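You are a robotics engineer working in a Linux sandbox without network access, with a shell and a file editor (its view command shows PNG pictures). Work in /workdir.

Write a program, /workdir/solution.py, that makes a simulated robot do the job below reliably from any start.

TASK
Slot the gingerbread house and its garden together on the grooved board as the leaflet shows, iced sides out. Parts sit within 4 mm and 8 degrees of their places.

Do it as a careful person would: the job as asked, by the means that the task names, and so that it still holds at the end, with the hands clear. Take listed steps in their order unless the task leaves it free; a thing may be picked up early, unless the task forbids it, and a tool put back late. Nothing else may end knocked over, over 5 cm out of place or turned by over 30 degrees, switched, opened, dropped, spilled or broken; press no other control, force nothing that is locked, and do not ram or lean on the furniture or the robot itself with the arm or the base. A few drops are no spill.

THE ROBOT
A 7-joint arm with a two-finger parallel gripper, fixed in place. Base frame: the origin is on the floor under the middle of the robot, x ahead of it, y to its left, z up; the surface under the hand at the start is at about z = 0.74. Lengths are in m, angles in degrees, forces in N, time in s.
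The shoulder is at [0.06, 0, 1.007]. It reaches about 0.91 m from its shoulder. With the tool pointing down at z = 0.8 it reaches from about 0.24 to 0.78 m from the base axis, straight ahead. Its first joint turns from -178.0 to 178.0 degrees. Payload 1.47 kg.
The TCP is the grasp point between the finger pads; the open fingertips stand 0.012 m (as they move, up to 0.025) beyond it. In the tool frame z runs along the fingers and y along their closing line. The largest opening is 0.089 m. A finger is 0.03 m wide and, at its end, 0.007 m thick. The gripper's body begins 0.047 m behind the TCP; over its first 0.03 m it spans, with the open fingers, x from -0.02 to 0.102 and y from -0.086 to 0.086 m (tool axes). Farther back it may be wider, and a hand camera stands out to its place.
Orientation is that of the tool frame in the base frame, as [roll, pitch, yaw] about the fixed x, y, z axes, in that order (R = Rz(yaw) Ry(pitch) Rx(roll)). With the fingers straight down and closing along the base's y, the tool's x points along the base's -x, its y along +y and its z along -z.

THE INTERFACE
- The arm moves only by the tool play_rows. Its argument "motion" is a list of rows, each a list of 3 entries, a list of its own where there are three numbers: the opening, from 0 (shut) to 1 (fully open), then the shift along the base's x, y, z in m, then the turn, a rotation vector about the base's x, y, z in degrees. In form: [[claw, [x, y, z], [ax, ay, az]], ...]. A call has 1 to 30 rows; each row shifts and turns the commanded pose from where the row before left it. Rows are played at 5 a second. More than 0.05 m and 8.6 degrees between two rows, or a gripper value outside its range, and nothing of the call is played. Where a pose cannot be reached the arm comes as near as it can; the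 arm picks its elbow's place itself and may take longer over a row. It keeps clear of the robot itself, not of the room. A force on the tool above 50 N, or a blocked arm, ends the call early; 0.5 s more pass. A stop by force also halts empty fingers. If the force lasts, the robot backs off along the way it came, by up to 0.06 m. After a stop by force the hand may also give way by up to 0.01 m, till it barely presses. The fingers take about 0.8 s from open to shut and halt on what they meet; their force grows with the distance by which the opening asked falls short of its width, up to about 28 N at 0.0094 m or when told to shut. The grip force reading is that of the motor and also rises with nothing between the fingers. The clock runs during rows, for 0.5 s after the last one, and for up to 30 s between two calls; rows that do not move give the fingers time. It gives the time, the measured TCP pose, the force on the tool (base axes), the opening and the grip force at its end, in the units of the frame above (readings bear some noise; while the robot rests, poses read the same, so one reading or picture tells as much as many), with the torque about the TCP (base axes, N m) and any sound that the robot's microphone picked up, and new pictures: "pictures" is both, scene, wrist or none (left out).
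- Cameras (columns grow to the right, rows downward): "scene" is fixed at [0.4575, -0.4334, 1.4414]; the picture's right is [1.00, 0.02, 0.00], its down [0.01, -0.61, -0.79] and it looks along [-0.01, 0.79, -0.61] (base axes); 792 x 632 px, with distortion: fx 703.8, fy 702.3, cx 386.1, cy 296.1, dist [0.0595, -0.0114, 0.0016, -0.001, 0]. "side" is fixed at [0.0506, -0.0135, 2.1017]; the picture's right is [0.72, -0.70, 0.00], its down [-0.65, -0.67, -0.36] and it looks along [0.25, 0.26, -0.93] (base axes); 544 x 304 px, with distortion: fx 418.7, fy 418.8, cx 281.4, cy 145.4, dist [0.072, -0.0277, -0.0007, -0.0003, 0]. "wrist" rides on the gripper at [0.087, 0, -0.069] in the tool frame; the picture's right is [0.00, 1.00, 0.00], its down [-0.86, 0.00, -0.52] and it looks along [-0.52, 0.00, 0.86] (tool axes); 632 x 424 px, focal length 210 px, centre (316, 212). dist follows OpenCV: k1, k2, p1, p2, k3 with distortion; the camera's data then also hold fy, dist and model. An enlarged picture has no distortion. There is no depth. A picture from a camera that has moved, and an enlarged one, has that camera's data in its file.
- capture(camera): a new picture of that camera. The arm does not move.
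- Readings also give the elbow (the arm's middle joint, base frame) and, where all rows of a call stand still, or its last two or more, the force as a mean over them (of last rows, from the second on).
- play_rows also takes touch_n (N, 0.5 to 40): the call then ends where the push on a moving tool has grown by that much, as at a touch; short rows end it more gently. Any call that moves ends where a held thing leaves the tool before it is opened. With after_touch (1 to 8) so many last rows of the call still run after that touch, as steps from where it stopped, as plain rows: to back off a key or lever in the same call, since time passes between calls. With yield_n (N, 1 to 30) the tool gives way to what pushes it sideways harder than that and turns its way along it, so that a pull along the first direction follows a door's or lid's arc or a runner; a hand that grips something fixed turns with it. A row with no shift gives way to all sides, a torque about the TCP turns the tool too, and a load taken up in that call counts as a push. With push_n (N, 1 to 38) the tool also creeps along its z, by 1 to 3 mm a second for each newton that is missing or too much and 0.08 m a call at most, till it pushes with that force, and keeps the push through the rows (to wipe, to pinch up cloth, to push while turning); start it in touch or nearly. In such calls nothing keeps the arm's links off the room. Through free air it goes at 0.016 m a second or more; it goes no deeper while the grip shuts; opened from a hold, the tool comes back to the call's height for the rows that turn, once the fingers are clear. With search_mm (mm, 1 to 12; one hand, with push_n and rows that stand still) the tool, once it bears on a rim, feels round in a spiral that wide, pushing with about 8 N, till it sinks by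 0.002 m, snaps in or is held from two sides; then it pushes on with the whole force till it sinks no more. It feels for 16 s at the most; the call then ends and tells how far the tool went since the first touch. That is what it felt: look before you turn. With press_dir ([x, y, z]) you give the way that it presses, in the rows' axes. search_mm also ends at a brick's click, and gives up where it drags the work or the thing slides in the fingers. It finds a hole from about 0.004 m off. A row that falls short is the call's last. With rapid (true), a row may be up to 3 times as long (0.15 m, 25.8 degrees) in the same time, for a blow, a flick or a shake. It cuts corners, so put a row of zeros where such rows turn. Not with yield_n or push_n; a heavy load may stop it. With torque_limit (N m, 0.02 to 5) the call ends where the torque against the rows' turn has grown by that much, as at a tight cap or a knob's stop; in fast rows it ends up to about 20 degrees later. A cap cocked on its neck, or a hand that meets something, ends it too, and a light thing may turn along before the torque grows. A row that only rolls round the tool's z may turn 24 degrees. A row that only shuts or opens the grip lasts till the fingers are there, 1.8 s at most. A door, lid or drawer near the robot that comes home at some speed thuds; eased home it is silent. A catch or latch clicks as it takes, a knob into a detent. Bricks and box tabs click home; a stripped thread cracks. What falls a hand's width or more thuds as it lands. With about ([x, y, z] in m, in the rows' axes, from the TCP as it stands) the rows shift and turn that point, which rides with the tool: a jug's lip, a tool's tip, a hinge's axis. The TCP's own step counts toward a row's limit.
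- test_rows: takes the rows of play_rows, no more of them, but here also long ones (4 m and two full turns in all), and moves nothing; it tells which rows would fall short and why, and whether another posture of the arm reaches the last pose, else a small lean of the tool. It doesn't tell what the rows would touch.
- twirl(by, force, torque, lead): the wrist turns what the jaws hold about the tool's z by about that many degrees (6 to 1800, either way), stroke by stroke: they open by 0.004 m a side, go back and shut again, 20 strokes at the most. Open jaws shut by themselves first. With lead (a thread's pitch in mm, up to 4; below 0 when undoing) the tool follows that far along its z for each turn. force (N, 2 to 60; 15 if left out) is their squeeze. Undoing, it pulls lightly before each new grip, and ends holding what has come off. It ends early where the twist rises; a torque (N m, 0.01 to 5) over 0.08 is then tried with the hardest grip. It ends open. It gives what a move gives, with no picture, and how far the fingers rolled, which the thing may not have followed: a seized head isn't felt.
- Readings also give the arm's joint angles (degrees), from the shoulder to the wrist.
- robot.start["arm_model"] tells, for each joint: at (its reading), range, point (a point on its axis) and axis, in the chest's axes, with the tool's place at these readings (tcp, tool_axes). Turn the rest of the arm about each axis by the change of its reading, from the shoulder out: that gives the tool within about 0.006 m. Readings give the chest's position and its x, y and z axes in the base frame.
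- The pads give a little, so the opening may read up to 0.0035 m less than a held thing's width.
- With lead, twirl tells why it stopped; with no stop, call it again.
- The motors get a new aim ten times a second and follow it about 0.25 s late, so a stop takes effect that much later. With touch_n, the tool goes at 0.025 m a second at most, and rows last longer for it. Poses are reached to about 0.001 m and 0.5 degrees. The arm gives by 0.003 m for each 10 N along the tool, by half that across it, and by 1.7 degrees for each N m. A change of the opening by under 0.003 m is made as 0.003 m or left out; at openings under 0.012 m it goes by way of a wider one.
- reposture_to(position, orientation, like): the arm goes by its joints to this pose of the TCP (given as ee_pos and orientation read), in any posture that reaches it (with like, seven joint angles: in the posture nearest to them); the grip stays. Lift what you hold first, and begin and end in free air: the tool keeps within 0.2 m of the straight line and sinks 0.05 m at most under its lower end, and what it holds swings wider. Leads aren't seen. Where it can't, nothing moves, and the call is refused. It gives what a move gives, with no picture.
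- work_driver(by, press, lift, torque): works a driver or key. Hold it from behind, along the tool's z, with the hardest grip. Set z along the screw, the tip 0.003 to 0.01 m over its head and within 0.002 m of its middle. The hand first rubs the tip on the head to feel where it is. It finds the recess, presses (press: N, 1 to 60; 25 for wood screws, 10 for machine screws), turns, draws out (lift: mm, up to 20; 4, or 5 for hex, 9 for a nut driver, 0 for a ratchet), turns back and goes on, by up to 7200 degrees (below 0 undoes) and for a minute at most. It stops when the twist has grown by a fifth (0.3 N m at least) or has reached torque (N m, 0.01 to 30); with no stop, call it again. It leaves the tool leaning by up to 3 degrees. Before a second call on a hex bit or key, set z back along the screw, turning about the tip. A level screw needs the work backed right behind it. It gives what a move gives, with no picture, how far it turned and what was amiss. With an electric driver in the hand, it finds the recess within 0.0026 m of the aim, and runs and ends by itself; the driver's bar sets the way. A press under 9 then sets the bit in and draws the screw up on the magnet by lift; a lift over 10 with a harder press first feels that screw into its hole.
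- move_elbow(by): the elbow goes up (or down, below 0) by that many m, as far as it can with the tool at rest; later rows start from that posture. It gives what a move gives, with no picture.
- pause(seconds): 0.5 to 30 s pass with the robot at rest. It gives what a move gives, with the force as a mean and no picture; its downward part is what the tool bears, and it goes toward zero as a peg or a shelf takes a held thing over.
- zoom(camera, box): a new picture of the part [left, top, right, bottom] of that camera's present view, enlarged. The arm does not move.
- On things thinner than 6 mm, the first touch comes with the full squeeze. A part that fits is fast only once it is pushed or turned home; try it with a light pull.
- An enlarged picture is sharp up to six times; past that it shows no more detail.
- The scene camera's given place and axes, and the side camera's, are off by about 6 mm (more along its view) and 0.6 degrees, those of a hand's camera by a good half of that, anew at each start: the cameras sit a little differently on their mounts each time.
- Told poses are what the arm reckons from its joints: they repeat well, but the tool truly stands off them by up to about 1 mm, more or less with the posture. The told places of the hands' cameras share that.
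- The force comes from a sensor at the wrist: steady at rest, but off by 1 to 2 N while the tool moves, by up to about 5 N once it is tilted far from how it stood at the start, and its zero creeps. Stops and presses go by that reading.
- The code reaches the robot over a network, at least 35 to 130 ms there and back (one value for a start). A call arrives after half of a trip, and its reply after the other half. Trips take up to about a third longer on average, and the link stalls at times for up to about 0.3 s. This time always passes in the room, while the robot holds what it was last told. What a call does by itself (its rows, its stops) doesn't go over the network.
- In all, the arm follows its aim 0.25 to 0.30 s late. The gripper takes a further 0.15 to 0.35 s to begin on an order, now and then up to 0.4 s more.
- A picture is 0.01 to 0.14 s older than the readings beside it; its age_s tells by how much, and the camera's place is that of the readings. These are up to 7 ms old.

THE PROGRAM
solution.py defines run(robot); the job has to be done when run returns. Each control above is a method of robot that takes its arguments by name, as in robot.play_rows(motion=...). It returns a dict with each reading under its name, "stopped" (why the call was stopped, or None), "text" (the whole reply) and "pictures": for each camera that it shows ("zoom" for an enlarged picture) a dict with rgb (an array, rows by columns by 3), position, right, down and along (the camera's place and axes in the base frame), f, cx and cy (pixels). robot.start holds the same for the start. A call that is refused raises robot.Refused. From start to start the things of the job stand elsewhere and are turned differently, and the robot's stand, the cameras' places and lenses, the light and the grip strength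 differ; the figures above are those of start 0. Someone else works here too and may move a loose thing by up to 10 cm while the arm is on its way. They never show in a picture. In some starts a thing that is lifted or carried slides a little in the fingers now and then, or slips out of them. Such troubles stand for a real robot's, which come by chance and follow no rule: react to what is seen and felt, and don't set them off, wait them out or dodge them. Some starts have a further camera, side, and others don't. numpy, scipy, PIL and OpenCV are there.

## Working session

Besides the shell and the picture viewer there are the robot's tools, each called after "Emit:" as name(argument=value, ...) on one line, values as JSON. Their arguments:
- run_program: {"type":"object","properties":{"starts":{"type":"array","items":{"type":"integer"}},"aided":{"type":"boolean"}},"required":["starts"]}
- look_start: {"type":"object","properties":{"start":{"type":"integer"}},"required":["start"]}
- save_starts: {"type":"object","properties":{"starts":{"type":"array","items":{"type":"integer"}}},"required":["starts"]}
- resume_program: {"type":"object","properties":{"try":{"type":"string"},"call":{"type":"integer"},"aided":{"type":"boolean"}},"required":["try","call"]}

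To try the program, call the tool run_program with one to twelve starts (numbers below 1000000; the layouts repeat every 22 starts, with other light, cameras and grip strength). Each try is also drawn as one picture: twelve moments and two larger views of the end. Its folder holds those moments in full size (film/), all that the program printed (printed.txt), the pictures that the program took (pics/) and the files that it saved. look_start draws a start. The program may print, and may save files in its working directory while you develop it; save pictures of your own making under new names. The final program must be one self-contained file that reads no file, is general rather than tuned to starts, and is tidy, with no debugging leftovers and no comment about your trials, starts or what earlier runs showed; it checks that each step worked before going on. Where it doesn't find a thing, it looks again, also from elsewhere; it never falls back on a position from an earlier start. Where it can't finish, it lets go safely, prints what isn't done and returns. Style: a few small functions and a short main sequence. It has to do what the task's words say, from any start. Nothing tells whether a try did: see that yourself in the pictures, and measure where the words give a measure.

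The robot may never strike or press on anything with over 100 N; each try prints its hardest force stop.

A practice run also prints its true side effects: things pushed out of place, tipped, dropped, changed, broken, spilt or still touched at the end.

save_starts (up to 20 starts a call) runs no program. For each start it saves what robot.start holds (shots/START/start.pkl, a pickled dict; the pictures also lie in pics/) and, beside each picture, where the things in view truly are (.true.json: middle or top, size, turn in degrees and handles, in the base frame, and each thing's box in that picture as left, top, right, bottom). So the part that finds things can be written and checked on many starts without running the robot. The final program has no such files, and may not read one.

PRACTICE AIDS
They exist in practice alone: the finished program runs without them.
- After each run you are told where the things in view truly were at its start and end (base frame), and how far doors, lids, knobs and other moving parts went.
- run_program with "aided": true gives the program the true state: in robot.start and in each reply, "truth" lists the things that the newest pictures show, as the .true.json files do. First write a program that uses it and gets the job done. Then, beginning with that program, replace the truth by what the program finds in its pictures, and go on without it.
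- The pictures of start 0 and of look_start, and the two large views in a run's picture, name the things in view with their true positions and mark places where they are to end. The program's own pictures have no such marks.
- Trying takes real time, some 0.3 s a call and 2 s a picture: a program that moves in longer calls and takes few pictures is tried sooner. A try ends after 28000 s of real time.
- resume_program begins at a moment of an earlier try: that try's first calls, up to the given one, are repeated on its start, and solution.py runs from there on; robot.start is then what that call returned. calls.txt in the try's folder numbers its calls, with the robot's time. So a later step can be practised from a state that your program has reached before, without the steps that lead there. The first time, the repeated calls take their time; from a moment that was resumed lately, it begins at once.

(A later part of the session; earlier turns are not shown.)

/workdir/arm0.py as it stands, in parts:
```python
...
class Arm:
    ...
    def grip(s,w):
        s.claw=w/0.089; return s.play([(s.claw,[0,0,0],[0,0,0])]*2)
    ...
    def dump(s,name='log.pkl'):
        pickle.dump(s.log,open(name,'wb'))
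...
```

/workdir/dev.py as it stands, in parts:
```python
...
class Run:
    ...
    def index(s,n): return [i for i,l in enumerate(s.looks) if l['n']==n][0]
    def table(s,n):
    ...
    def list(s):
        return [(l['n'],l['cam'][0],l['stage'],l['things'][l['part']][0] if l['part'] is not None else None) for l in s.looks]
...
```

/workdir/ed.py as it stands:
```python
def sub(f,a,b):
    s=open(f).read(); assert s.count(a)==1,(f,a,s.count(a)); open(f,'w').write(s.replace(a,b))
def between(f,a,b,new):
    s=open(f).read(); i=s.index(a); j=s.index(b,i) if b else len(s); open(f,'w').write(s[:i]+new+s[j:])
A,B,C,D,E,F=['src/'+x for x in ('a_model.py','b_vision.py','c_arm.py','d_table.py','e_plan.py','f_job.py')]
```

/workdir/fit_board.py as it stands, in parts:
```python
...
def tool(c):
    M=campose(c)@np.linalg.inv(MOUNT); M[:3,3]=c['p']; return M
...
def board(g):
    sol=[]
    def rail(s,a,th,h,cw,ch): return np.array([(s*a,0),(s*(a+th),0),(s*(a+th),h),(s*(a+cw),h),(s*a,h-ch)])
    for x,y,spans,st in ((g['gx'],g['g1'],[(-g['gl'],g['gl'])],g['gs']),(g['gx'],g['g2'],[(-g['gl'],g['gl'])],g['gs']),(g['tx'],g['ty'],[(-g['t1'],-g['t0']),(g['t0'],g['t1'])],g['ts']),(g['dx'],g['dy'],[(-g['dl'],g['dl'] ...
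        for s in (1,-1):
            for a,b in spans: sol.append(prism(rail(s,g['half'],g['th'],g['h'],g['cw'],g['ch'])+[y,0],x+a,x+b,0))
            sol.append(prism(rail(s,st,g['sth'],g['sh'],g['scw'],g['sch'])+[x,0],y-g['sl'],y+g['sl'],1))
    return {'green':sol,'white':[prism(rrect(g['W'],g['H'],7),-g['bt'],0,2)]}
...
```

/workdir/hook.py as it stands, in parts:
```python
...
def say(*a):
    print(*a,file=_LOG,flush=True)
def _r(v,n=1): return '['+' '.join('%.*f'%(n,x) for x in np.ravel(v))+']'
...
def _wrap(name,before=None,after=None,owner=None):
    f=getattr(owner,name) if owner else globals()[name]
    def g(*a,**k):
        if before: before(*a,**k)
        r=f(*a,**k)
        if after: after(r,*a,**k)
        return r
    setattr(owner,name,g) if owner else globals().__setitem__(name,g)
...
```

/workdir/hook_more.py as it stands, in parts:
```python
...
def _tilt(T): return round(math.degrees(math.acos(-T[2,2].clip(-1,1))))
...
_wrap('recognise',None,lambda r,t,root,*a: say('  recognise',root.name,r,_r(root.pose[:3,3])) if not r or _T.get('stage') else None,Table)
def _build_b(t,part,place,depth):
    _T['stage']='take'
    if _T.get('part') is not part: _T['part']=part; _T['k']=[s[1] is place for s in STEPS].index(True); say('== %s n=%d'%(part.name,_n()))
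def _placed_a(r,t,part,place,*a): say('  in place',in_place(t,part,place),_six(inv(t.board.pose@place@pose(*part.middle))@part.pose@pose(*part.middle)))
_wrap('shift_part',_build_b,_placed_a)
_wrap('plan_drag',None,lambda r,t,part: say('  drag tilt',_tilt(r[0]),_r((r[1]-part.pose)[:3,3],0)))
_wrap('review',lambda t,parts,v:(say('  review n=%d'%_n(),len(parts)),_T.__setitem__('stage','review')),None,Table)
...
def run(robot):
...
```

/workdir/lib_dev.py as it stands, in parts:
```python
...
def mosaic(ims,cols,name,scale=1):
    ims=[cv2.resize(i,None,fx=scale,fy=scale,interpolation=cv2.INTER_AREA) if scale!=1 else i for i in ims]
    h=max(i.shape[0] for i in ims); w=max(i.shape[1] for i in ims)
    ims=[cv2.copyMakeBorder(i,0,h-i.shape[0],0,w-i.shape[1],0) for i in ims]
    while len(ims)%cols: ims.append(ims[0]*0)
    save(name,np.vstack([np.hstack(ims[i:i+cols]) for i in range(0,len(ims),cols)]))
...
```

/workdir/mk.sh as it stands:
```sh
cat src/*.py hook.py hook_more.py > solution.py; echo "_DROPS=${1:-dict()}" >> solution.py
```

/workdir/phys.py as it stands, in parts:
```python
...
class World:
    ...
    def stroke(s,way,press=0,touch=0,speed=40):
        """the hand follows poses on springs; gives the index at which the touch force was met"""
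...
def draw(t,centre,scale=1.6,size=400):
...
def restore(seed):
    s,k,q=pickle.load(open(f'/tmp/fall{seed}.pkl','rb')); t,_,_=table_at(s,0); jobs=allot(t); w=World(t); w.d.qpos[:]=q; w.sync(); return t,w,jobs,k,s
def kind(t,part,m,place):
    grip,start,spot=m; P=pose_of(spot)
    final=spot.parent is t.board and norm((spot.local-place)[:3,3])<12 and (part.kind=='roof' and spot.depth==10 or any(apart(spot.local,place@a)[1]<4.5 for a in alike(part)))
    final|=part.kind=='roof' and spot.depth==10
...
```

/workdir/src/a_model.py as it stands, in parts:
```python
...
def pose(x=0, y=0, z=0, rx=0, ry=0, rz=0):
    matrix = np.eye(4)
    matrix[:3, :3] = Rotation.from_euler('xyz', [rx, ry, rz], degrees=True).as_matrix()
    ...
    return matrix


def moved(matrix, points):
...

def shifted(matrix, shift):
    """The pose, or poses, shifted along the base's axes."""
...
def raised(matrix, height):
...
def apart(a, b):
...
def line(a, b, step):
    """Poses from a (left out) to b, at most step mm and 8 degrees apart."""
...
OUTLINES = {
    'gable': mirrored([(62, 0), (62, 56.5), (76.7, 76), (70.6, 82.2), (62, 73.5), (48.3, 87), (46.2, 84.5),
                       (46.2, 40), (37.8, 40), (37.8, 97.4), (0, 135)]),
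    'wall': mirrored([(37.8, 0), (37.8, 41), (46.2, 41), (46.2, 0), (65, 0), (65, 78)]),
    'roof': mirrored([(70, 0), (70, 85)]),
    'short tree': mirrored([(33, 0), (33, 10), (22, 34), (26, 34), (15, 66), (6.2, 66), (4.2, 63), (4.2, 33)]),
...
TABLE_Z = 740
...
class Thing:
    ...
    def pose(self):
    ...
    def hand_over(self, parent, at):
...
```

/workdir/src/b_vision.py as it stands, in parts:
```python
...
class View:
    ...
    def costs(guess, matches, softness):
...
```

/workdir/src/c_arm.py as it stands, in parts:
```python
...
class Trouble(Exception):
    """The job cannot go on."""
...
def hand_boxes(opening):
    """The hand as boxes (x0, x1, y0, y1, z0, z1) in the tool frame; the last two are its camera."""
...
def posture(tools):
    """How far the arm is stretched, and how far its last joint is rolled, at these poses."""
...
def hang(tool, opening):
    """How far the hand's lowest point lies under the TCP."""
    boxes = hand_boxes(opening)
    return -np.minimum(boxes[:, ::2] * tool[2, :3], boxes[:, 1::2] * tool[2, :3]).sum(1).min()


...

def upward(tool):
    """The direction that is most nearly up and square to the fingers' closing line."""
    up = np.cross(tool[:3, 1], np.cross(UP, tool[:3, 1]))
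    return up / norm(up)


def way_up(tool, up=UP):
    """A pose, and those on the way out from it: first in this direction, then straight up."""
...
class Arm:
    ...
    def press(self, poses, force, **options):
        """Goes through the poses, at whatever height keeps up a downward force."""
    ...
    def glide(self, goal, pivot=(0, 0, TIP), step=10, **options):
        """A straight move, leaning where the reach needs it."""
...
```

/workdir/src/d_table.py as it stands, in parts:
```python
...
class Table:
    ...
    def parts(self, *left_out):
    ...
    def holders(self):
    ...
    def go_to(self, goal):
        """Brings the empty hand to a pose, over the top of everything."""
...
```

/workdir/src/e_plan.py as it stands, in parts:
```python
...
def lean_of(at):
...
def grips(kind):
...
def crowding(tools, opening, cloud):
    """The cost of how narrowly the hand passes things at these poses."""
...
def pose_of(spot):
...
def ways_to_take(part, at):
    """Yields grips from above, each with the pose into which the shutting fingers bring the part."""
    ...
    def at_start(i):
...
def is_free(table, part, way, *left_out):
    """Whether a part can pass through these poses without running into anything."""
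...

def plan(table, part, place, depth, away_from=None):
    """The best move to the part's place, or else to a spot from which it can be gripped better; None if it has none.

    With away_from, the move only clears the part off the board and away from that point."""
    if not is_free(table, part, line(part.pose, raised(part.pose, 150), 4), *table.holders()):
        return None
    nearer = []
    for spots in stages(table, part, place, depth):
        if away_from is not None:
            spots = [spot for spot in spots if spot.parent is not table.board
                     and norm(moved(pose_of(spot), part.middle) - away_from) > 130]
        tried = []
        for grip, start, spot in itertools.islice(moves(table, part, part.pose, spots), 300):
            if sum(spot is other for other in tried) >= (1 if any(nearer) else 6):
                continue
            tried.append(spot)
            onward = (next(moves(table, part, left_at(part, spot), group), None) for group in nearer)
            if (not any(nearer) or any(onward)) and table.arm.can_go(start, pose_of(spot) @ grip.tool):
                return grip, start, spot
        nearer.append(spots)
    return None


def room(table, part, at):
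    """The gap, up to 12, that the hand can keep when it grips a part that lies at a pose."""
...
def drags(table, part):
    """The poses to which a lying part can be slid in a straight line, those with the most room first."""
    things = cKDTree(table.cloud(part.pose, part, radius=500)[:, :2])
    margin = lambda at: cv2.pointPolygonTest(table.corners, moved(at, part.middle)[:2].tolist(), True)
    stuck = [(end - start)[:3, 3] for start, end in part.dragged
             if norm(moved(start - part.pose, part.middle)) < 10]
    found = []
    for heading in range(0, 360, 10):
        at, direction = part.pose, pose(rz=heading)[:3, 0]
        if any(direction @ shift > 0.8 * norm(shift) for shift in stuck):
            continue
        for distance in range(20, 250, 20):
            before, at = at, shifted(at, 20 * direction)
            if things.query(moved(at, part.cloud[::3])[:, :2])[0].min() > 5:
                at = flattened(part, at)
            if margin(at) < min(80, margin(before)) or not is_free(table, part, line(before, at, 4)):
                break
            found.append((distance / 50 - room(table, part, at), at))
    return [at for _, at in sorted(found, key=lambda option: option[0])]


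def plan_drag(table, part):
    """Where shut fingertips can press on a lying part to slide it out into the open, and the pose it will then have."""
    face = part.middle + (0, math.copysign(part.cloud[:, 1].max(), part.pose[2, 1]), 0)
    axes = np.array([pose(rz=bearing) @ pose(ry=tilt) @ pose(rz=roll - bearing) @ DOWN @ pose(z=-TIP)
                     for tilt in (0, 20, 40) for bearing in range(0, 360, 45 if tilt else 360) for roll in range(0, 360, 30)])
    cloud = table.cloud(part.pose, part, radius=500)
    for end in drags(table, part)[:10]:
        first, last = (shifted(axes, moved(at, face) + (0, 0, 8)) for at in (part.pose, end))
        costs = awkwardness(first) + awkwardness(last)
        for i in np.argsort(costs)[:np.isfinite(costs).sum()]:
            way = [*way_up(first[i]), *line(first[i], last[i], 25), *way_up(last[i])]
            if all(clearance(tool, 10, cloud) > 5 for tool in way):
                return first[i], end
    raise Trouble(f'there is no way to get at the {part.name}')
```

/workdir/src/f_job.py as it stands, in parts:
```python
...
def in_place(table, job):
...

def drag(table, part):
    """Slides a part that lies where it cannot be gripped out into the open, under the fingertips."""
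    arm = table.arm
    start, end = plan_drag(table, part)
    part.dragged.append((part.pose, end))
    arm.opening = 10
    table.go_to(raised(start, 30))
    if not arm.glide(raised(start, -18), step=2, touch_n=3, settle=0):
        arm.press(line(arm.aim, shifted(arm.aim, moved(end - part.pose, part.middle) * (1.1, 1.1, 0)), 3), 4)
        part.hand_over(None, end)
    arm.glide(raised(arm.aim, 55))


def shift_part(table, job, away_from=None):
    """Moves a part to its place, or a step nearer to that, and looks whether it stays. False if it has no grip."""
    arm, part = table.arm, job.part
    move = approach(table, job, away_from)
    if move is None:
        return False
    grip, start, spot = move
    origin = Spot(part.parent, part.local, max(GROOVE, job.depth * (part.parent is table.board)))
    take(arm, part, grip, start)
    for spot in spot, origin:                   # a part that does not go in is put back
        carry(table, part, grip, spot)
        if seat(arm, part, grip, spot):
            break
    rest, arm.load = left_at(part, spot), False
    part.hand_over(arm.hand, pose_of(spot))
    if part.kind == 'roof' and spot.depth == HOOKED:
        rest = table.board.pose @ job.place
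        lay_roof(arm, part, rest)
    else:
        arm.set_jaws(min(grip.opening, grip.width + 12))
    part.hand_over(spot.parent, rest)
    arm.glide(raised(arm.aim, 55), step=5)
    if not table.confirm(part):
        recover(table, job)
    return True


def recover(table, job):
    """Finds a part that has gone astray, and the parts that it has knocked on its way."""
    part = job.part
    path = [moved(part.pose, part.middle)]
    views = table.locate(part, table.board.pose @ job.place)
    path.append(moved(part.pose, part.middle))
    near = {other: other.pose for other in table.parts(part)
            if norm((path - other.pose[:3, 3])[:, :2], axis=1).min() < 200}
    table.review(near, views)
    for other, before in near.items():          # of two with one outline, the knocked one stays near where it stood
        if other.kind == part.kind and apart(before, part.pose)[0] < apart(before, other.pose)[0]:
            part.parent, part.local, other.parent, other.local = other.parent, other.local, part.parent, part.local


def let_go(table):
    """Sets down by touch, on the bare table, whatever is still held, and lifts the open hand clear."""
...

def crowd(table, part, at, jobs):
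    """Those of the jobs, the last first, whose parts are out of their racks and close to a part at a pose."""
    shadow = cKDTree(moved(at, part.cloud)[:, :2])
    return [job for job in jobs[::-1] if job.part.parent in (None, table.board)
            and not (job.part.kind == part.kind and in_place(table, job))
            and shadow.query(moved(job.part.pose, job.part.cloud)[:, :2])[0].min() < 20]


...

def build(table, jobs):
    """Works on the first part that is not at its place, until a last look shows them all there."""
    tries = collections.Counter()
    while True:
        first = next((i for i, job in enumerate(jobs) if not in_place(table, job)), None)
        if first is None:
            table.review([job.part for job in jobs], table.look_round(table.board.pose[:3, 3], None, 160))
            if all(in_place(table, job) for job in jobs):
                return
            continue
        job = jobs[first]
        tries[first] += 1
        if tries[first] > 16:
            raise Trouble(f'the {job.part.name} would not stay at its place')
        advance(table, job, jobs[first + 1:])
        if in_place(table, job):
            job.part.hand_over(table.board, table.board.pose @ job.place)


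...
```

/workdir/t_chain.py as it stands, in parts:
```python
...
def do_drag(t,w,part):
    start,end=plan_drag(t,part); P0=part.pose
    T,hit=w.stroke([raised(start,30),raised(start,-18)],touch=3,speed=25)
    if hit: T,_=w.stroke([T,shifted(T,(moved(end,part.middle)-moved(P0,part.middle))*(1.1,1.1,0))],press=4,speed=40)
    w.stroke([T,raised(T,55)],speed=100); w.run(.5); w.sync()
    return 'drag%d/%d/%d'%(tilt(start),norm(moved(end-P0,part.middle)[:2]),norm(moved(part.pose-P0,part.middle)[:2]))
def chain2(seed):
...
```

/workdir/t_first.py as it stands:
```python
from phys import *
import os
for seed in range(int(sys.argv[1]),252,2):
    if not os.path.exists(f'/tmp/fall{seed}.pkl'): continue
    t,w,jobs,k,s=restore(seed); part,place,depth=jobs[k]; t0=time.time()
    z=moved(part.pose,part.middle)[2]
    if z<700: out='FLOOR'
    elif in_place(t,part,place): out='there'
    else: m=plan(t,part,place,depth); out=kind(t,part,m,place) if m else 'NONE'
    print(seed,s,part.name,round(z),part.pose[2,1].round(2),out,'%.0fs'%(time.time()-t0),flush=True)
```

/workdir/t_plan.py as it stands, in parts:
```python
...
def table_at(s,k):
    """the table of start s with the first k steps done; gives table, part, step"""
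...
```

```bash
cd /workdir && sed -n 26,105p phys.py
```

```text
class World:
    def __init__(s,t):
        s.t=t; s.free=[x for x in t.things if x.name!='leaflet']; A=[];B=[]
        for i,x in enumerate(t.things):
            if 'brown' in x.solids:
                h=x.cloud[:,1].max(); sol=[prism(p,-h,h) for p in convex_pieces(OUTLINES[x.kind])]
            else: sol=[q for g in x.solids.values() for q in g]
            if x.name=='board': sol[-1]=box(-150,150,-100,100,-10,0)
            if x.name=='rack': sol[0]=sol[0].copy(); sol[0][0,:,2]=-8
            G=''
            for j,q in enumerate(sol):
                A.append(f'<mesh name="m{i}_{j}" vertex="{S_(q/1e3)}"/>'); G+=f'<geom type="mesh" mesh="m{i}_{j}" density="{700 if "brown" in x.solids else 900}"/>'
            B.append(f'<body name="b{i}" pos="{S_(x.pose[:3,3]/1e3)}" quat="{S_(quat(x.pose))}">{"<freejoint/>"*(x in s.free)}{G}</body>')
        (cx,cy),(w,h),a=cv2.minAreaRect(t.corners)
        B.append(f'<geom type="box" size="{w/2e3} {h/2e3} .02" pos="{cx/1e3} {cy/1e3} .72" euler="0 0 {a}"/><geom type="plane" size="3 3 1"/>')
        G=''.join(f'<geom type="box" friction="1.2" priority="1" density="2000" pos="{S_((b[::2]+b[1::2])/2e3)}" size="{S_((b[1::2]-b[::2])/2e3)}"/>' for b in hand_boxes(10)[:8])
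        B.append(f'<body name="hand" pos="0 0 2" gravcomp="1"><freejoint/>{G}</body>')
        s.m=mujoco.MjModel.from_xml_string(f'<mujoco><option timestep="0.001" cone="elliptic" impratio="3" integrator="implicitfast"><flag multiccd="enable"/></option><default><geom friction="0.6" solref="0.004 1"/></default><asset>{"".join(A)}</asset><worldbody>{"".join(B)}</worldbody></mujoco>')
        s.d=mujoco.MjData(s.m); s.hand=s.m.body('hand').id; s.aim=None
    def put(s,x,P,v=(0,0,0,0,0,0)):
        i=s.free.index(x) if x!='hand' else len(s.free); s.d.qpos[7*i:7*i+7]=np.r_[P[:3,3]/1e3,quat(P)]; s.d.qvel[6*i:6*i+6]=v
    def get(s,x):
        i=s.free.index(x) if x!='hand' else len(s.free); q=s.d.qpos[7*i:7*i+7]; P=pose(*q[:3]*1e3); P[:3,:3]=Rotation.from_quat(np.r_[q[4:],q[3]]).as_matrix(); return P
    def run(s,T): s.put('hand',pose(z=2000)); mujoco.mj_step(s.m,s.d,int(T*1000))
    def stroke(s,way,press=0,touch=0,speed=40):
        """the hand follows poses on springs; gives the index at which the touch force was met"""
        i=len(s.free); s.put('hand',way[0]); R=quat(way[0]); pts=[way[0][:3,3]]
        for a,b in zip(way,way[1:]): pts+=list(np.linspace(a[:3,3],b[:3,3],max(2,int(apart(a,b)[0]/speed*500)))[1:])
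        top=0
        for p in pts:
            e=p/1e3-s.d.qpos[7*i:7*i+3]; F=3000*e-60*s.d.qvel[6*i:6*i+3]; top=max(top,norm(F))
            if press: F[2]=-press-30*s.d.qvel[6*i+2]
            s.d.qfrc_applied[6*i:6*i+3]=F; s.d.qpos[7*i+3:7*i+7]=R; s.d.qvel[6*i+3:6*i+6]=0; mujoco.mj_step(s.m,s.d,2)
            if touch and norm(3000*e)>touch+2.4: break
        s.d.qfrc_applied[:]=0; return s.get('hand'),bool(touch and norm(3000*e)>touch+2.4)
    def sync(s):
        for x in s.free:
            if x.grooves: x.local=s.get(x)
        for x in s.free:
            if not x.grooves:
                x.hand_over(None,s.get(x))
def jobs_of(t): return allot(t)
def scenario(seed):
    rng=np.random.default_rng(seed); s=rng.integers(11); k=seed%12
    t0,_,_=table_at(s,0); t=t0; jobs=allot(t)
    for part,place,depth in jobs[:k]: part.hand_over(t.board,raised(t.board.pose@place,0.1))
    part,place,depth=jobs[k]; w=World(t); w.run(0.15); 
    m=plan(t,part,place,depth); grip,start,spot=m; held=inv(grip.tool)
    above=raised(pose_of(spot)@grip.tool,spot.depth+30); lifted=raised(start,14)
    cloud=t.cloud(above,part,radius=900); things=cKDTree(cloud)
    for height in np.arange(max(lifted[2,3],above[2,3]),1100,15):
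        way=crossing(lifted,above,height,(0,0,0)); points=np.vstack([moved(tool@held,part.cloud[::4]) for tool in way])
        if points[:,2].min()>770 and things.query(points,distance_upper_bound=22)[0].min()>22 and all(clearance(tool,6,cloud)>20 for tool in way): break
    way=[lifted]+t.arm.route(lifted,above,height,(0,0,0)); way=[p for a,b in zip(way,way[1:]) for p in line(a,b,45)]
    i=rng.integers(len(way)-1); P=way[i]@held; v=(way[i+1]@held-P)[:3,3]*5/1e3*rng.uniform(.5,1)
    w.put(part,P@pose(*part.middle)@pose(0,0,0,*rng.normal(size=3)*(2,5,2))@pose(*-part.middle),np.r_[v,rng.normal(size=3)*(0.7,1.5,0.5)]); w.run(1.6); w.sync()
    return t,w,jobs,k,s
def draw(t,centre,scale=1.6,size=400):
    im=np.full((size,size,3),(90,110,130),np.uint8); F=[]
    V=pose(rx=-20)
    for x in t.things:
        for col,g in x.solids.items():
            for q in g:
                W=moved(V,moved(x.pose,q)-centre); n=q.shape[1]
                for f in [W[0],W[1]]+[np.array([W[0,i],W[0,i-1],W[1,i-1],W[1,i]]) for i in range(n)]:
                    nn=sum(np.cross(f[i-1],f[i]) for i in range(len(f))); sh=0.5+0.5*abs(nn@(0.3,0.3,0.9))/(norm(nn)+1e-9)
                    F.append(((col not in('white',) and q is not g[0] or col in('brown','green'),f[:,2].mean()+20*(col=='brown')),f,np.array(dict(brown=(190,110,60),icing=(255,255,255),white=(230,230,230),green=(40,130,50),wood=(220,190,120))[col])*sh))
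    for _,f,c in sorted(F,key=lambda a:a[0]):
        p=np.int32(f[:,:2]*(scale,-scale)+size/2); cv2.fillPoly(im,[p],c.tolist()); cv2.polylines(im,[p],True,(c*.6).tolist())
    return im
def restore(seed):
    s,k,q=pickle.load(open(f'/tmp/fall{seed}.pkl','rb')); t,_,_=table_at(s,0); jobs=allot(t); w=World(t); w.d.qpos[:]=q; w.sync(); return t,w,jobs,k,s
def kind(t,part,m,place):
    grip,start,spot=m; P=pose_of(spot)
    final=spot.parent is t.board and norm((spot.local-place)[:3,3])<12 and (part.kind=='roof' and spot.depth==10 or any(apart(spot.local,place@a)[1]<4.5 for a in alike(part)))
    final|=part.kind=='roof' and spot.depth==10
    return '%s%d>%s'%('E' if grip.edgewise else 'F',tilt(start),'home' if final else 'bed' if spot.parent is None else spot.parent.name[0]+('up' if abs(P[2,2])>.9 else 'side'))
if __name__=='__main__':
    for seed in range(int(sys.argv[1]),int(sys.argv[2])):
        t0=time.time(); t,w,jobs,k,s=scenario(seed); part=jobs[k][0]
```

```bash
cd /workdir && python3 - <<'E'
from ed import *
sub('hook_more.py',"def _build_b(t,part,place,depth):\n","def _build_b(t,job,away=None):\n    part,place,_=job\n")
sub('hook_more.py',"def _placed_a(r,t,part,place,*a): say('  in place',in_place(t,part,place),","def _placed_a(r,t,job,away=None):\n    part,place,_=job\n    if r: say('  in place' if away is None else '  CLEARED',in_place(t,job),")
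sub('t_first.py','in_place(t,part,place)','in_place(t,jobs[k])')
E
cat > t_adv.py <<'E'
import phys,os,dev
from phys import *
G=dev.__dict__
def play(seed,show=False):
    t,w,jobs,k,s=restore(seed); out=[]
    t0,_,_=table_at(s,0); home={i:x.local for i,x in enumerate(t0.things)}; par={i:x.parent and t0.things.index(x.parent) for i,x in enumerate(t0.things)}
    rest={x:(t.things[par[i]] if par[i] else None,home[i]) for i,x in enumerate(t.things) if x in t.parts()}
    if any(moved(p.pose,p.middle)[2]<700 for p in t.parts()): return s,jobs[k].part.name,['FLOOR']
    def sync():
        w.sync()
        for x,(p,l) in rest.items():
            if p and p.name=='rack' and apart(p.pose@l,x.pose)[0]<6 and apart(p.pose@l,x.pose)[1]<15: x.hand_over(p,x.pose)
        for j in jobs:
            if in_place(t,j): j.part.hand_over(t.board,j.part.pose)
    def put(x,P): w.put(x,raised(P,0.3)); w.run(0.6); sync()
    def shift(t,job,away=None):
        part=job.part; strays=[j for j in jobs if j is not job and j.part.parent is None and j.part.kind!='chimney']
        plain=away is None and not strays and (part.parent and part.parent.name=='rack' and rest[part][1] is home[t.things.index(part)] or part.kind=='chimney' and jobs[k] is not job)
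        if not plain:
            m=plan(t,*job,away); out.append(part.name[:4]*(job is not jobs[k])+':'+(kind(t,part,m,job.place) if m else 'none')+'*'*(away is not None))
            if not m: return False
        if plain or out[-1].endswith('home'): put(part,t.board.pose@job.place)
        else: rest[part]=m[2][:2]; put(part,pose_of(m[2]))
        return True
    def drag_(t,part):
        start,end=plan_drag(t,part); P0=part.pose; part.dragged.append((P0,end))
        T,hit=w.stroke([raised(start,30),raised(start,-18)],touch=3,speed=25)
        if hit: T,_=w.stroke([T,shifted(T,moved(end-P0,part.middle)*(1.1,1.1,0))],press=4,speed=40)
        w.stroke([T,raised(T,55)],speed=100); w.run(.5); sync()
        out.append('drag%d/%d'%(norm(moved(end-P0,part.middle)[:2]),norm(moved(part.pose-P0,part.middle)[:2])))
    G.update(shift_part=shift,drag=drag_,recover=lambda *a:None); t.review=t.look_round=lambda *a:None
    sync()
    try: build(t,jobs)
    except Trouble as e:
        out.append('TROUBLE '+str(e)); pickle.dump((s,k,w.d.qpos.copy()),open(f'/tmp/fall{seed+1000}.pkl','wb'))
    return s,jobs[k].part.name,out
if __name__=='__main__':
    seeds=range(int(sys.argv[2]),252,2) if sys.argv[1]=='all' else map(int,sys.argv[1:])
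    for seed in seeds:
        if not os.path.exists(f'/tmp/fall{seed}.pkl'): continue
        t0=time.time(); s,n,out=play(seed); print(seed,s,n,*out,'%.0fs'%(time.time()-t0),flush=True)
E
(timeout 560 python3 t_adv.py 15 35 42 50 55 95 97 102 104 107 114 135 2>&1 | cut -c1-260 > /tmp/a.txt &  timeout 560 python3 t_adv.py 141 148 155 156 163 168 177 186 197 200 219 2>&1 | cut -c1-260 > /tmp/b.txt; wait); cat /tmp/a.txt /tmp/b.txt
```

```text
15 10 wall :none drag40/34 :E13>rside :F33>rup :F2>home 7s
35 1 dog :none drag20/16 :E60>home 7s
42 0 chimney :none drag39/14 :none drag199/145 :F30>bed :F40>home 45s
141 4 fence :none drag79/69 :E60>home 8s
148 1 roof :none drag20/12 :E25>rside :F31>home 8s
155 1 dog :none drag100/27 :none drag80/57 :E45>rup :F10>home 18s
156 10 window gable :none drag20/15 :E27>bed :E40>rup :F33>home 9s
163 4 short tree :none drag79/49 :E5>bed :E30>rup :F10>home 20s
168 4 window gable :none drag20/13 :none drag20/10 :none drag19/11 :none drag20/8 :none drag20/12 :none drag20/11 :none drag19/14 :none drag20/12 :none drag20/8 :none drag20/11 :none drag19/8 :none drag20/11 :none drag20/7 :none drag20/12 :none drag20/14 :none
177 7 fence :none drag40/33 :E50>home 10s
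186 0 chimney :none TROUBLE there is no way to get at the chimney 8s
```

```bash
cd /workdir && cat > t_v.py <<'E'
from phys import *
import cProfile,pstats,signal
t,w,jobs,k,s=restore(int(sys.argv[1])); part=jobs[k].part
print(part.name,six(part.pose),lean_of(part.pose),len(list(ways_to_take(part,part.pose))))
def h(*a): raise TimeoutError
signal.signal(signal.SIGALRM,h); signal.alarm(60)
p=cProfile.Profile()
try: m=p.runcall(plan,t,*jobs[k]); print(m and kind(t,part,m,jobs[k].place))
except TimeoutError: print('timeout')
pstats.Stats(p).sort_stats('cumtime').print_stats(9)
E
python3 t_v.py 50 | grep -v '^$' | cut -c1-150 & python3 t_v.py 197 | grep -v '^$'| cut -c1-150 > /tmp/b.txt; wait; cat /tmp/b.txt
```

```text
wall [ 408.5 -203.4  806.8   85.1   39.9  -50.4] 32.45673029289554 2736
timeout
         20423757 function calls in 60.000 seconds
   Ordered by: cumulative time
   List reduced from 206 to 9 due to restriction <9>
   ncalls  tottime  percall  cumtime  percall filename:lineno(function)
        1    0.002    0.002   60.000   60.000 <string>:1308(plan)
        5    0.610    0.122   59.824   11.965 <string>:1198(moves)
   128013    0.133    0.000   48.917    0.000 <string>:1164(crowding)
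   128013   16.810    0.000   48.767    0.000 <string>:629(clearance)
   897885   19.048    0.000   19.048    0.000 {method 'reduce' of 'numpy.ufunc' objects}
   128013    4.340    0.000    7.704    0.000 <string>:647(way_up)
   128051    0.060    0.000    5.752    0.000 {method 'all' of 'numpy.ndarray' objects}
roof [508.4 413.7 826.4 -43.7 -14.5  35. ] -45.334317980153926 4868
timeout
         22644646 function calls in 60.000 seconds
   Ordered by: cumulative time
   List reduced from 207 to 9 due to restriction <9>
   ncalls  tottime  percall  cumtime  percall filename:lineno(function)
        1    0.004    0.004   60.000   60.000 <string>:1308(plan)
        5    0.760    0.152   59.750   11.950 <string>:1198(moves)
   141012    0.137    0.000   47.550    0.000 <string>:1164(crowding)
   141443   16.116    0.000   47.394    0.000 <string>:629(clearance)
   992188   17.845    0.000   17.845    0.000 {method 'reduce' of 'numpy.ufunc' objects}
   141012    4.864    0.000    8.499    0.000 <string>:647(way_up)
     4167    0.031    0.000    7.926    0.002 <string>:1210(at_start)
   141482    0.071    0.000    5.405    0.000 {method 'all' of 'numpy.ndarray' objects}
```

```bash
cd /workdir && python3 - <<'E'
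from ed import *
between(E,"        way = way_up(raised(ends[j, i], 5 * grip.edgewise))","def entries",'''        cost += at_start(i)
        if cost < math.inf:
            way = way_up(raised(ends[j, i], 5 * grip.edgewise))
            cost += crowding(way[:1], grip.width, around(j))
        if cost < math.inf:
            cost += crowding(way, min(grip.opening, grip.width + 12), around(j))
        if cost < math.inf:
            heapq.heappush(queue, (cost, True, j, i))


''')
E
python3 t_v.py 50 | grep -v '^$' | cut -c1-150 | head -3 & python3 t_v.py 197 | grep -v '^$'| cut -c1-150 | head -3 > /tmp/b.txt; wait; cat /tmp/b.txt; python3 t_plan.py plain 0 3 7 & python3 t_plan.py plain 5 8 10 ; wait
nohup python3 t_adv.py all 0 > /tmp/adv0.txt 2>&1 &
nohup python3 t_adv.py all 1 > /tmp/adv1.txt 2>&1 &
```

```text
wall [ 408.5 -203.4  806.8   85.1   39.9  -50.4] 32.45673029289554 2736
None
         3574513 function calls in 12.189 seconds
roof [508.4 413.7 826.4 -43.7 -14.5  35. ] -45.334317980153926 4868
None
         3173189 function calls in 13.297 seconds
5 F41>40 F0>0 F0>0 F0>0 F0>14 F30>33 F10>10 F20>20 F10>10 F10>11 F10>11 F10>10 84s
0 F30>30 F20>20 F0>0 F0>0 F0>14 F10>17 F0>0 F20>20 F10>10 F10>11 F10>11 F10>10 100s
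8 F20>20 F0>0 F0>0 F0>0 F0>14 F10>17 F0>0 F20>20 F10>10 F10>11 F10>11 F10>10 51s
3 F0>0 F0>0 F0>0 F0>0 F0>14 F0>14 F0>0 F20>20 F10>10 F10>11 F10>11 F10>10 73s
10 F10>10 F0>0 F0>0 F0>0 F0>14 F0>14 F10>10 F20>20 F0>0 F10>11 F10>11 F10>10 54s
7 F20>20 F30>30 F0>0 F0>0 F0>14 F0>14 F10>10 F20>20 F10>10 F10>11 F10>11 F10>10 105s
```

```bash
cd /workdir && pkill -f t_adv.py; python3 - <<'E'
from ed import *
between(E,"    queue = sorted((costs[j, i], False, j, i)","def entries",'''    queue = sorted((costs[j, i], False, j, i) for j, i in np.argwhere(costs < math.inf))
    hopeless = set()
    while queue:
        cost, checked, j, i = heapq.heappop(queue)
        grip = picks[i][0]
        if checked:
            yield grip, starts[i], spots[j]
        elif i not in hopeless:
            end = raised(ends[j, i], 5 * grip.edgewise)
            cost += crowding([end], grip.width, around(j))
            if cost < math.inf and at_start(i) == math.inf:
                hopeless.add(i)
            elif cost < math.inf:
                cost += at_start(i) + crowding(way_up(end), min(grip.opening, grip.width + 12), around(j))
                if cost < math.inf:
                    heapq.heappush(queue, (cost, True, j, i))


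''')
E
python3 t_v.py 50 | grep -v '^$' | cut -c1-150 | head -3 & python3 t_v.py 197 | grep -v '^$'| cut -c1-150 | head -3 > /tmp/b.txt; wait; cat /tmp/b.txt; python3 t_plan.py plain 0  & python3 t_plan.py plain 5 ; wait
nohup python3 t_adv.py all 0 > /tmp/adv0.txt 2>&1 &
nohup python3 t_adv.py all 1 > /tmp/adv1.txt 2>&1 &
```

```text
wall [ 408.5 -203.4  806.8   85.1   39.9  -50.4] 32.45673029289554 2736
None
         9596110 function calls in 45.126 seconds
roof [508.4 413.7 826.4 -43.7 -14.5  35. ] -45.334317980153926 4868
None
         5640734 function calls in 25.092 seconds
0 F30>30 F20>20 F0>0 F0>0 F0>14 F10>17 F0>0 F20>20 F10>10 F10>11 F10>11 F10>10 50s
5 F41>40 F0>0 F0>0 F0>0 F0>14 F30>33 F10>10 F20>20 F10>10 F10>11 F10>11 F10>10 62s
```

```bash
sleep 570; cat /tmp/adv?.txt | wc -l
```

```text
78
```

```bash
sleep 575; cat /tmp/adv?.txt | wc -l;  cat /tmp/adv?.txt | grep -a 'TROUBLE\|Error\|FLOOR\|\*' | sed 's/\(:none \)\{3,\}/:none... /g' | cut -c1-200
```

```text
78
38 2 wall :E26>rside* wind:F15>home :F32>rup :F13>home 13s
1 5 door gable :F33>rup* wind:F11>home :F13>home 6s
97 1 door gable :none* wind:none :none* :none* wind:none :none* :none* wind:none :none* :none* wind:none :none* :none* wind:none :none* :none* wind:none :none* :none* wind:none :none* :none* wind:none
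```

```bash
ps aux | grep t_adv | head; tail -n 3 /tmp/adv0.txt | cut -c1-300; tail -n 2 /tmp/adv1.txt | cut -c1-900; wc -l /tmp/adv?.txt
```

```text
agent     9697  0.0  0.0   4320  2644 ?        S    07:02   0:00 grep t_adv
44 7 tall tree 1s
46 5 fence :E57>bup 21s
48 1 window gable :E20>bed :E40>rup :F50>home 6s
103 6 short tree :E29>bed :E30>home 8s
105 3 fence :F10>home 11s
  25 /tmp/adv0.txt
  53 /tmp/adv1.txt
  78 total
```

```bash
cd /workdir && pkill -f t_adv.py; cat > t_v2.py <<'E'
from t_plan import *
import cProfile,pstats
T=[table_at(5,k) for k in range(12)]
for k in OUTLINES: grips(k)
p=cProfile.Profile()
for t,part,step in T:
    t0=time.time(); p.runcall(plan,t,part,*step[1:]); print('%.1f'%(time.time()-t0),end=' ')
pstats.Stats(p).sort_stats('cumtime').print_stats(12)
E
python3 t_v2.py | grep -v '^$' | cut -c1-130; cat /tmp/adv?.txt | awk '{print $NF}' | sort -n | tail -5 | tr '\n' ' '
```

```text
0.8 0.2 1.0 1.6 0.2 0.2 1.1 1.3 9.2 24.2 21.8 1.2          5908564 function calls (5908076 primitive calls) in 62.761 seconds
   Ordered by: cumulative time
   List reduced from 172 to 12 due to restriction <12>
   ncalls  tottime  percall  cumtime  percall filename:lineno(function)
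       12    0.031    0.003   62.761    5.230 <string>:1309(plan)
       24    0.173    0.007   62.655    2.611 <string>:1198(moves)
    28425    0.050    0.000   60.435    0.002 <string>:1164(crowding)
    43818   24.821    0.001   60.378    0.001 <string>:629(clearance)
   307751   25.325    0.000   25.325    0.000 {method 'reduce' of 'numpy.ufunc' objects}
      852    0.010    0.000    6.562    0.008 <string>:1210(at_start)
    44286    0.029    0.000    5.099    0.000 {method 'all' of 'numpy.ndarray' objects}
    88719    3.005    0.000    3.044    0.000 <string>:30(moved)
    43938    0.030    0.000    1.940    0.000 {method 'clip' of 'numpy.ndarray' objects}
27s 28s 30s 32s 69s 
```

```bash
cd /workdir && python3 - <<'E'
from ed import *
between(C,'''    boxes = hand_boxes(opening)
    points = moved(inv(tool), cloud)''',"def upward",'''    low, high = hand_boxes(opening).T.reshape(3, 2, -1, 1).swapaxes(0, 1)
    x, y, z = points = tool[:3, :3].T @ (cloud - tool[:3, 3]).T
    near = points.compress((np.abs(x - 25) < 115) & (np.abs(y) < 116) & (np.abs(z + 140) < 195), axis=1)[:, None]
    gap = norm(near - near.clip(low, high), axis=0).min(initial=30)
    roll = math.radians(posture(tool)[1])
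    wrist = np.array([-76 * math.cos(roll), -76 * math.sin(roll), -247])
    wrist_gap = norm(points - wrist[:, None], axis=0).min(initial=moved(tool, wrist)[2] - TABLE_Z) - 58
    return min(gap, wrist_gap, tool[2, 3] - hang(tool, opening) - floor)


''')
sub('t_adv.py',"recover=lambda *a:None)","recover=recover_)")
sub('t_adv.py',"    G.update(","    def recover_(*a):\n        if 'drag' not in out[-1]: raise Trouble('standing z%d lean %d'%(moved(a[1].part.pose,a[1].part.middle)[2],lean_of(a[1].part.pose)))\n    G.update(")
E
python3 t_v2.py | grep -v '^$' | cut -c1-130 | head -1;python3 t_v.py 50 | grep -v '^$' | cut -c1-150 | head -3;  python3 t_plan.py plain 0
nohup python3 t_adv.py all 0 > /tmp/adv0.txt 2>&1 &
nohup python3 t_adv.py all 1 > /tmp/adv1.txt 2>&1 &
```

```text
0.4 0.2 0.4 0.5 0.2 0.2 0.4 0.4 2.2 4.8 4.1 0.3          4900750 function calls (4900262 primitive calls) in 14.099 seconds
wall [ 408.5 -203.4  806.8   85.1   39.9  -50.4] 32.45673029289554 2736
None
         7684097 function calls in 19.007 seconds
0 F30>30 F20>20 F0>0 F0>0 F0>14 F10>17 F0>0 F20>20 F10>10 F10>11 F10>11 F10>10 19s
```

```bash
sleep 578; cat /tmp/adv?.txt | wc -l
```

```text
233
```

```bash
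sleep 300; cat /tmp/adv?.txt | wc -l;  cat /tmp/adv?.txt | grep -a 'TROUBLE\|Error\|FLOOR\|\*' | sed 's/\(:none \)\{3,\}/:none... /g' | cut -c1-260
```

```text
248
38 2 wall :E26>rside* wind:F15>home :F32>rup :F13>home 6s
50 8 wall :none* wind:none :none* TROUBLE standing z816 lean 13 33s
74 2 wall :F51>rup* wind:F11>home door:F11>home :F13>home 3s
98 3 wall :F5>rup* wind:F11>home :F13>home 3s
110 6 wall :F45>rup* wind:F10>home :F13>home 3s
134 8 wall :F45>rup* door:F11>home :F13>home 3s
168 4 window gable :none drag20/13 :none drag20/10 :none drag19/11 :none drag20/8 :none drag20/12 :none drag20/11 :none drag19/14 :none drag20/12 :none drag20/8 :none drag20/11 :none drag19/8 :none drag20/11 :none drag20/7 :none drag20/12 :none drag20/14 :none
170 8 wall :F48>rup* wind:F17>home door:F11>home :F13>home 3s
186 0 chimney :none TROUBLE there is no way to get at the chimney 3s
218 6 wall :F4>rup* wind:F11>home :F13>home 3s
1 5 door gable :F33>rup* wind:F11>home :F13>home 5s
97 1 door gable :none* wind:none :none* TROUBLE standing z816 lean 17 1s
107 1 dog :none* fenc:none :none* TROUBLE standing z769 lean 7 22s
145 5 door gable :F42>rup* wind:F11>home :F13>home 3s
189 4 fence FLOOR 0s
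197 10 roof :none TROUBLE standing z856 lean -45 10s
```

```bash
cd /workdir && cat > t_v.py <<'E'
from phys import *
ims=[]
for seed in map(int,sys.argv[1:]):
    t,w,jobs,k,s=restore(seed); part=jobs[k].part
    im=draw(t,moved(part.pose,part.middle),1.5,380); cv2.putText(im,str(seed),(5,25),0,0.8,(255,255,255),2); ims.append(im)
mosaic(ims,3,'v')
E
python3 t_v.py 50 97 107 168 186 197; grep -a '^168' /tmp/adv0.txt | cut -c250-
```

```text
20/14 :none drag19/12 TROUBLE the window gable would not stay at its place 38s
```

View /workdir/pics/v.png

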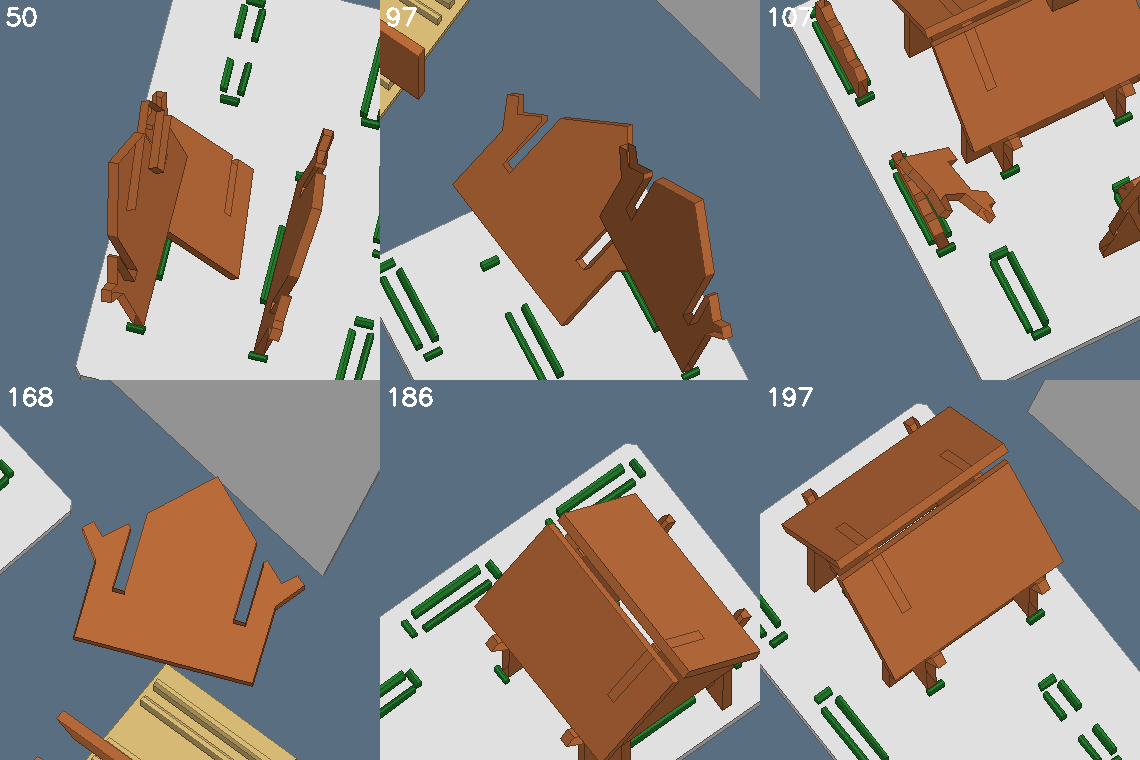

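```bash
cd /workdir && python3 - <<'E'
from ed import *
sub(E,"            found.append((distance / 50 - room(table, part, at), at))","            visits = sum(norm(moved(start - at, part.middle)) < 40 for start, _ in part.dragged)\n            found.append((distance / 50 + 3 * visits - room(table, part, at), at))")
sub(E,'''    """Where shut fingertips can press on a lying part to slide it out into the open, and the pose it will then have."""
''','''    """Where shut fingertips can press on a lying part to slide it into the open, and its pose then; or None."""
    if moved(part.pose, part.middle)[2] > TABLE_Z + 50 or abs(lean_of(part.pose)) < 30 and part.kind != 'chimney':
        return None
''')
sub(E,"    raise Trouble(f'there is no way to get at the {part.name}')\n","    return None\n")
between(F,"def drag(table, part):","def shift_part",'''def drag(table, job):
    """Slides a part that lies where it cannot be gripped out into the open. False if there is no way to."""
    arm, part = table.arm, job.part
    move = plan_drag(table, part)
    if move is None:
        return False
    start, end = move
    part.dragged.append((part.pose, end))
    arm.opening = 10
    table.go_to(raised(start, 30))
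    if not arm.glide(raised(start, -18), step=2, touch_n=3, settle=0):
        arm.press(line(arm.aim, shifted(arm.aim, moved(end - part.pose, part.middle) * (1.1, 1.1, 0)), 3), 4)
        part.hand_over(None, end)
    arm.glide(raised(arm.aim, 55))
    recover(table, job)
    return True


''')
sub(F,'''    part = job.part
    path = [moved(part.pose, part.middle)]
''','''    part = job.part
    path = [moved(part.pose, part.middle)]
''')
between(F,"def crowd(table, part, at, jobs):","def build(",'''def attempt(action, table, job, *details):
    """Does something with a part, and finds the part again if that goes wrong. False if it could not be begun."""
    try:
        return action(table, job, *details)
    except Mishap as mishap:
        print(f'Looking for the {job.part.name}: {mishap}.')
        let_go(table)
        recover(table, job)
        return True


def make_room(table, part, at, jobs):
    """Clears away one of these jobs' parts that is out of its rack and close to a part at a pose, the last first."""
    shadow = cKDTree(moved(at, part.cloud)[:, :2])
    close = [job for job in jobs[::-1] if job.part.parent in (None, table.board)
             and not (job.part.kind == part.kind == 'roof' and in_place(table, job))
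             and shadow.query(moved(job.part.pose, job.part.cloud)[:, :2])[0].min() < 20]
    return any(attempt(shift_part, table, job, moved(at, part.middle)) for job in close)


def advance(table, earlier, job, later):
    """Makes one move toward getting a part to its place; with none to make, looks at the part again."""
    part = job.part
    if not (make_room(table, part, table.board.pose @ job.place, later) or attempt(shift_part, table, job)
            or make_room(table, part, part.pose, later) or attempt(drag, table, job)
            or make_room(table, part, part.pose, earlier)):
        part.missed = []
        recover(table, job)


''')
sub(F,"advance(table, job, jobs[first + 1:])","advance(table, jobs[:first], job, jobs[first + 1:])")
sub(F,"        part.hand_over(None, end)\n    arm.glide(raised(arm.aim, 55))\n","        part.hand_over(None, end)\n    arm.glide(raised(arm.aim, 55))\n    part.missed = []\n")
sub('t_adv.py',"    def drag_(t,part):\n        start,end=plan_drag(t,part); P0","    def drag_(t,job):\n        part=job.part; m=plan_drag(t,part)\n        if not m: return False\n        start,end=m; P0")
sub('t_adv.py',"norm(moved(part.pose-P0,part.middle)[:2])))\n","norm(moved(part.pose-P0,part.middle)[:2]))); return True\n")
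sub('t_adv.py',"if 'drag' not in out[-1]: raise","raise")
sub('hook_more.py' if "_wrap('plan_drag'" in open('hook_more.py').read() else 'hook.py',"say('  drag tilt',_tilt(r[0]),_r((r[1]-part.pose)[:3,3],0)))","say('  drag tilt',_tilt(r[0]),_r((r[1]-part.pose)[:3,3],0)) if r else say('  no drag'))")
E
(timeout 560 python3 t_adv.py 50 97 107 2>&1 | cut -c1-360 > /tmp/a.txt &  timeout 560 python3 t_adv.py 168 186 197 2>&1 | cut -c1-360 > /tmp/b.txt; wait); cat /tmp/a.txt /tmp/b.txt
```

```text
50 8 wall :none* wind:none :none* TROUBLE standing z816 lean 13 32s
97 1 door gable :none* wind:none :none* TROUBLE standing z816 lean 17 3s
107 1 dog :none* fenc:none :none* TROUBLE standing z769 lean 7 21s
168 4 window gable :none drag20/13 :none drag20/10 :none drag19/11 :none drag20/8 :none drag20/12 :none drag20/11 :none drag39/5 :none drag20/14 :none drag19/14 :none drag20/8 :none drag19/11 :none drag19/11 :none drag19/13 :none drag20/14 :none drag19/13 :none drag19/12 TROUBLE the window gable would not stay at its place 39s
186 0 chimney :none roof:none* roof:none* wall:none* door:none* TROUBLE standing z773 lean -43 39s
197 10 roof :none wall:none* door:none* wind:none* TROUBLE standing z856 lean -45 9s
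```

```bash
cd /workdir && cat > t_v.py <<'E'
from phys import *
import dev
dev.is_free=lambda *a:True
for seed in map(int,sys.argv[1:]):
    t,w,jobs,k,s=restore(seed); part=jobs[k].part; out=[]
    for j in jobs[:k+1]:
        if j is jobs[k] or not in_place(t,j):
            m=plan(t,*j); out.append((j.part.name,m and kind(t,j.part,m,j.place),round(lean_of(j.part.pose))))
    print(seed,out)
E
python3 t_v.py 50 97 107 & python3 t_v.py 168 197; wait
```

```text
168 [('window gable', None, -90)]
197 [('roof', None, -45)]
50 [('window gable', 'F61>home', 14), ('door gable', 'F11>home', 11), ('wall', None, 32)]
97 [('window gable', 'F43>home', 17), ('door gable', None, -47)]
107 [('fence', None, 7), ('dog', None, 42)]
```

```bash
cd /workdir && python3 - <<'E'
from ed import *
sub(E,'''    if not is_free(table, part, line(part.pose, raised(part.pose, 150), 4), *table.holders()):
        return None
    nearer = []''','''    nearer = []''')
sub(E,'''def plan(table, part''','''def can_lift(table, part):
    return is_free(table, part, line(part.pose, raised(part.pose, 150), 4), *table.holders())


def plan(table, part''')
sub(F,"[0].min() < 20]\n","[0].min() < 20 and can_lift(table, job.part)]\n")
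between(F,'''    part = job.part
    if not (make_room(''',"def build(",'''    part, free = job.part, can_lift(table, job.part)
    if not (make_room(table, part, table.board.pose @ job.place, later)
            or free and attempt(shift_part, table, job)
            or make_room(table, part, part.pose, later)
            or attempt(drag, table, job)
            or not free and attempt(shift_part, table, job)
            or make_room(table, part, part.pose, earlier)):
        part.missed = []
        recover(table, job)


''')
E
timeout 560 python3 t_adv.py 50 97 2>&1 | cut -c1-360 & python3 t_survey.py 0; wait; sh mk.sh '(0.33,0,12)'; python3 -c "import solution"
```

```text
0 boar  0.7  -0.2 wind  0.6  -0.4 door  1.1  -0.2 leaf  3.4  -0.1 chim  0.9   0.8 [1209.  686.] 45.0 4071 9.2s
50 8 wall :none* :none* wind:F61>home wind:F37>home :E26>bed* wind:E60>home door:E25>rup door:F33>home :E45>rside :F32>rup :F1>home 57s
97 1 door gable :none* :none* wind:F43>home wind:none TROUBLE standing z910 lean 67 2s
```

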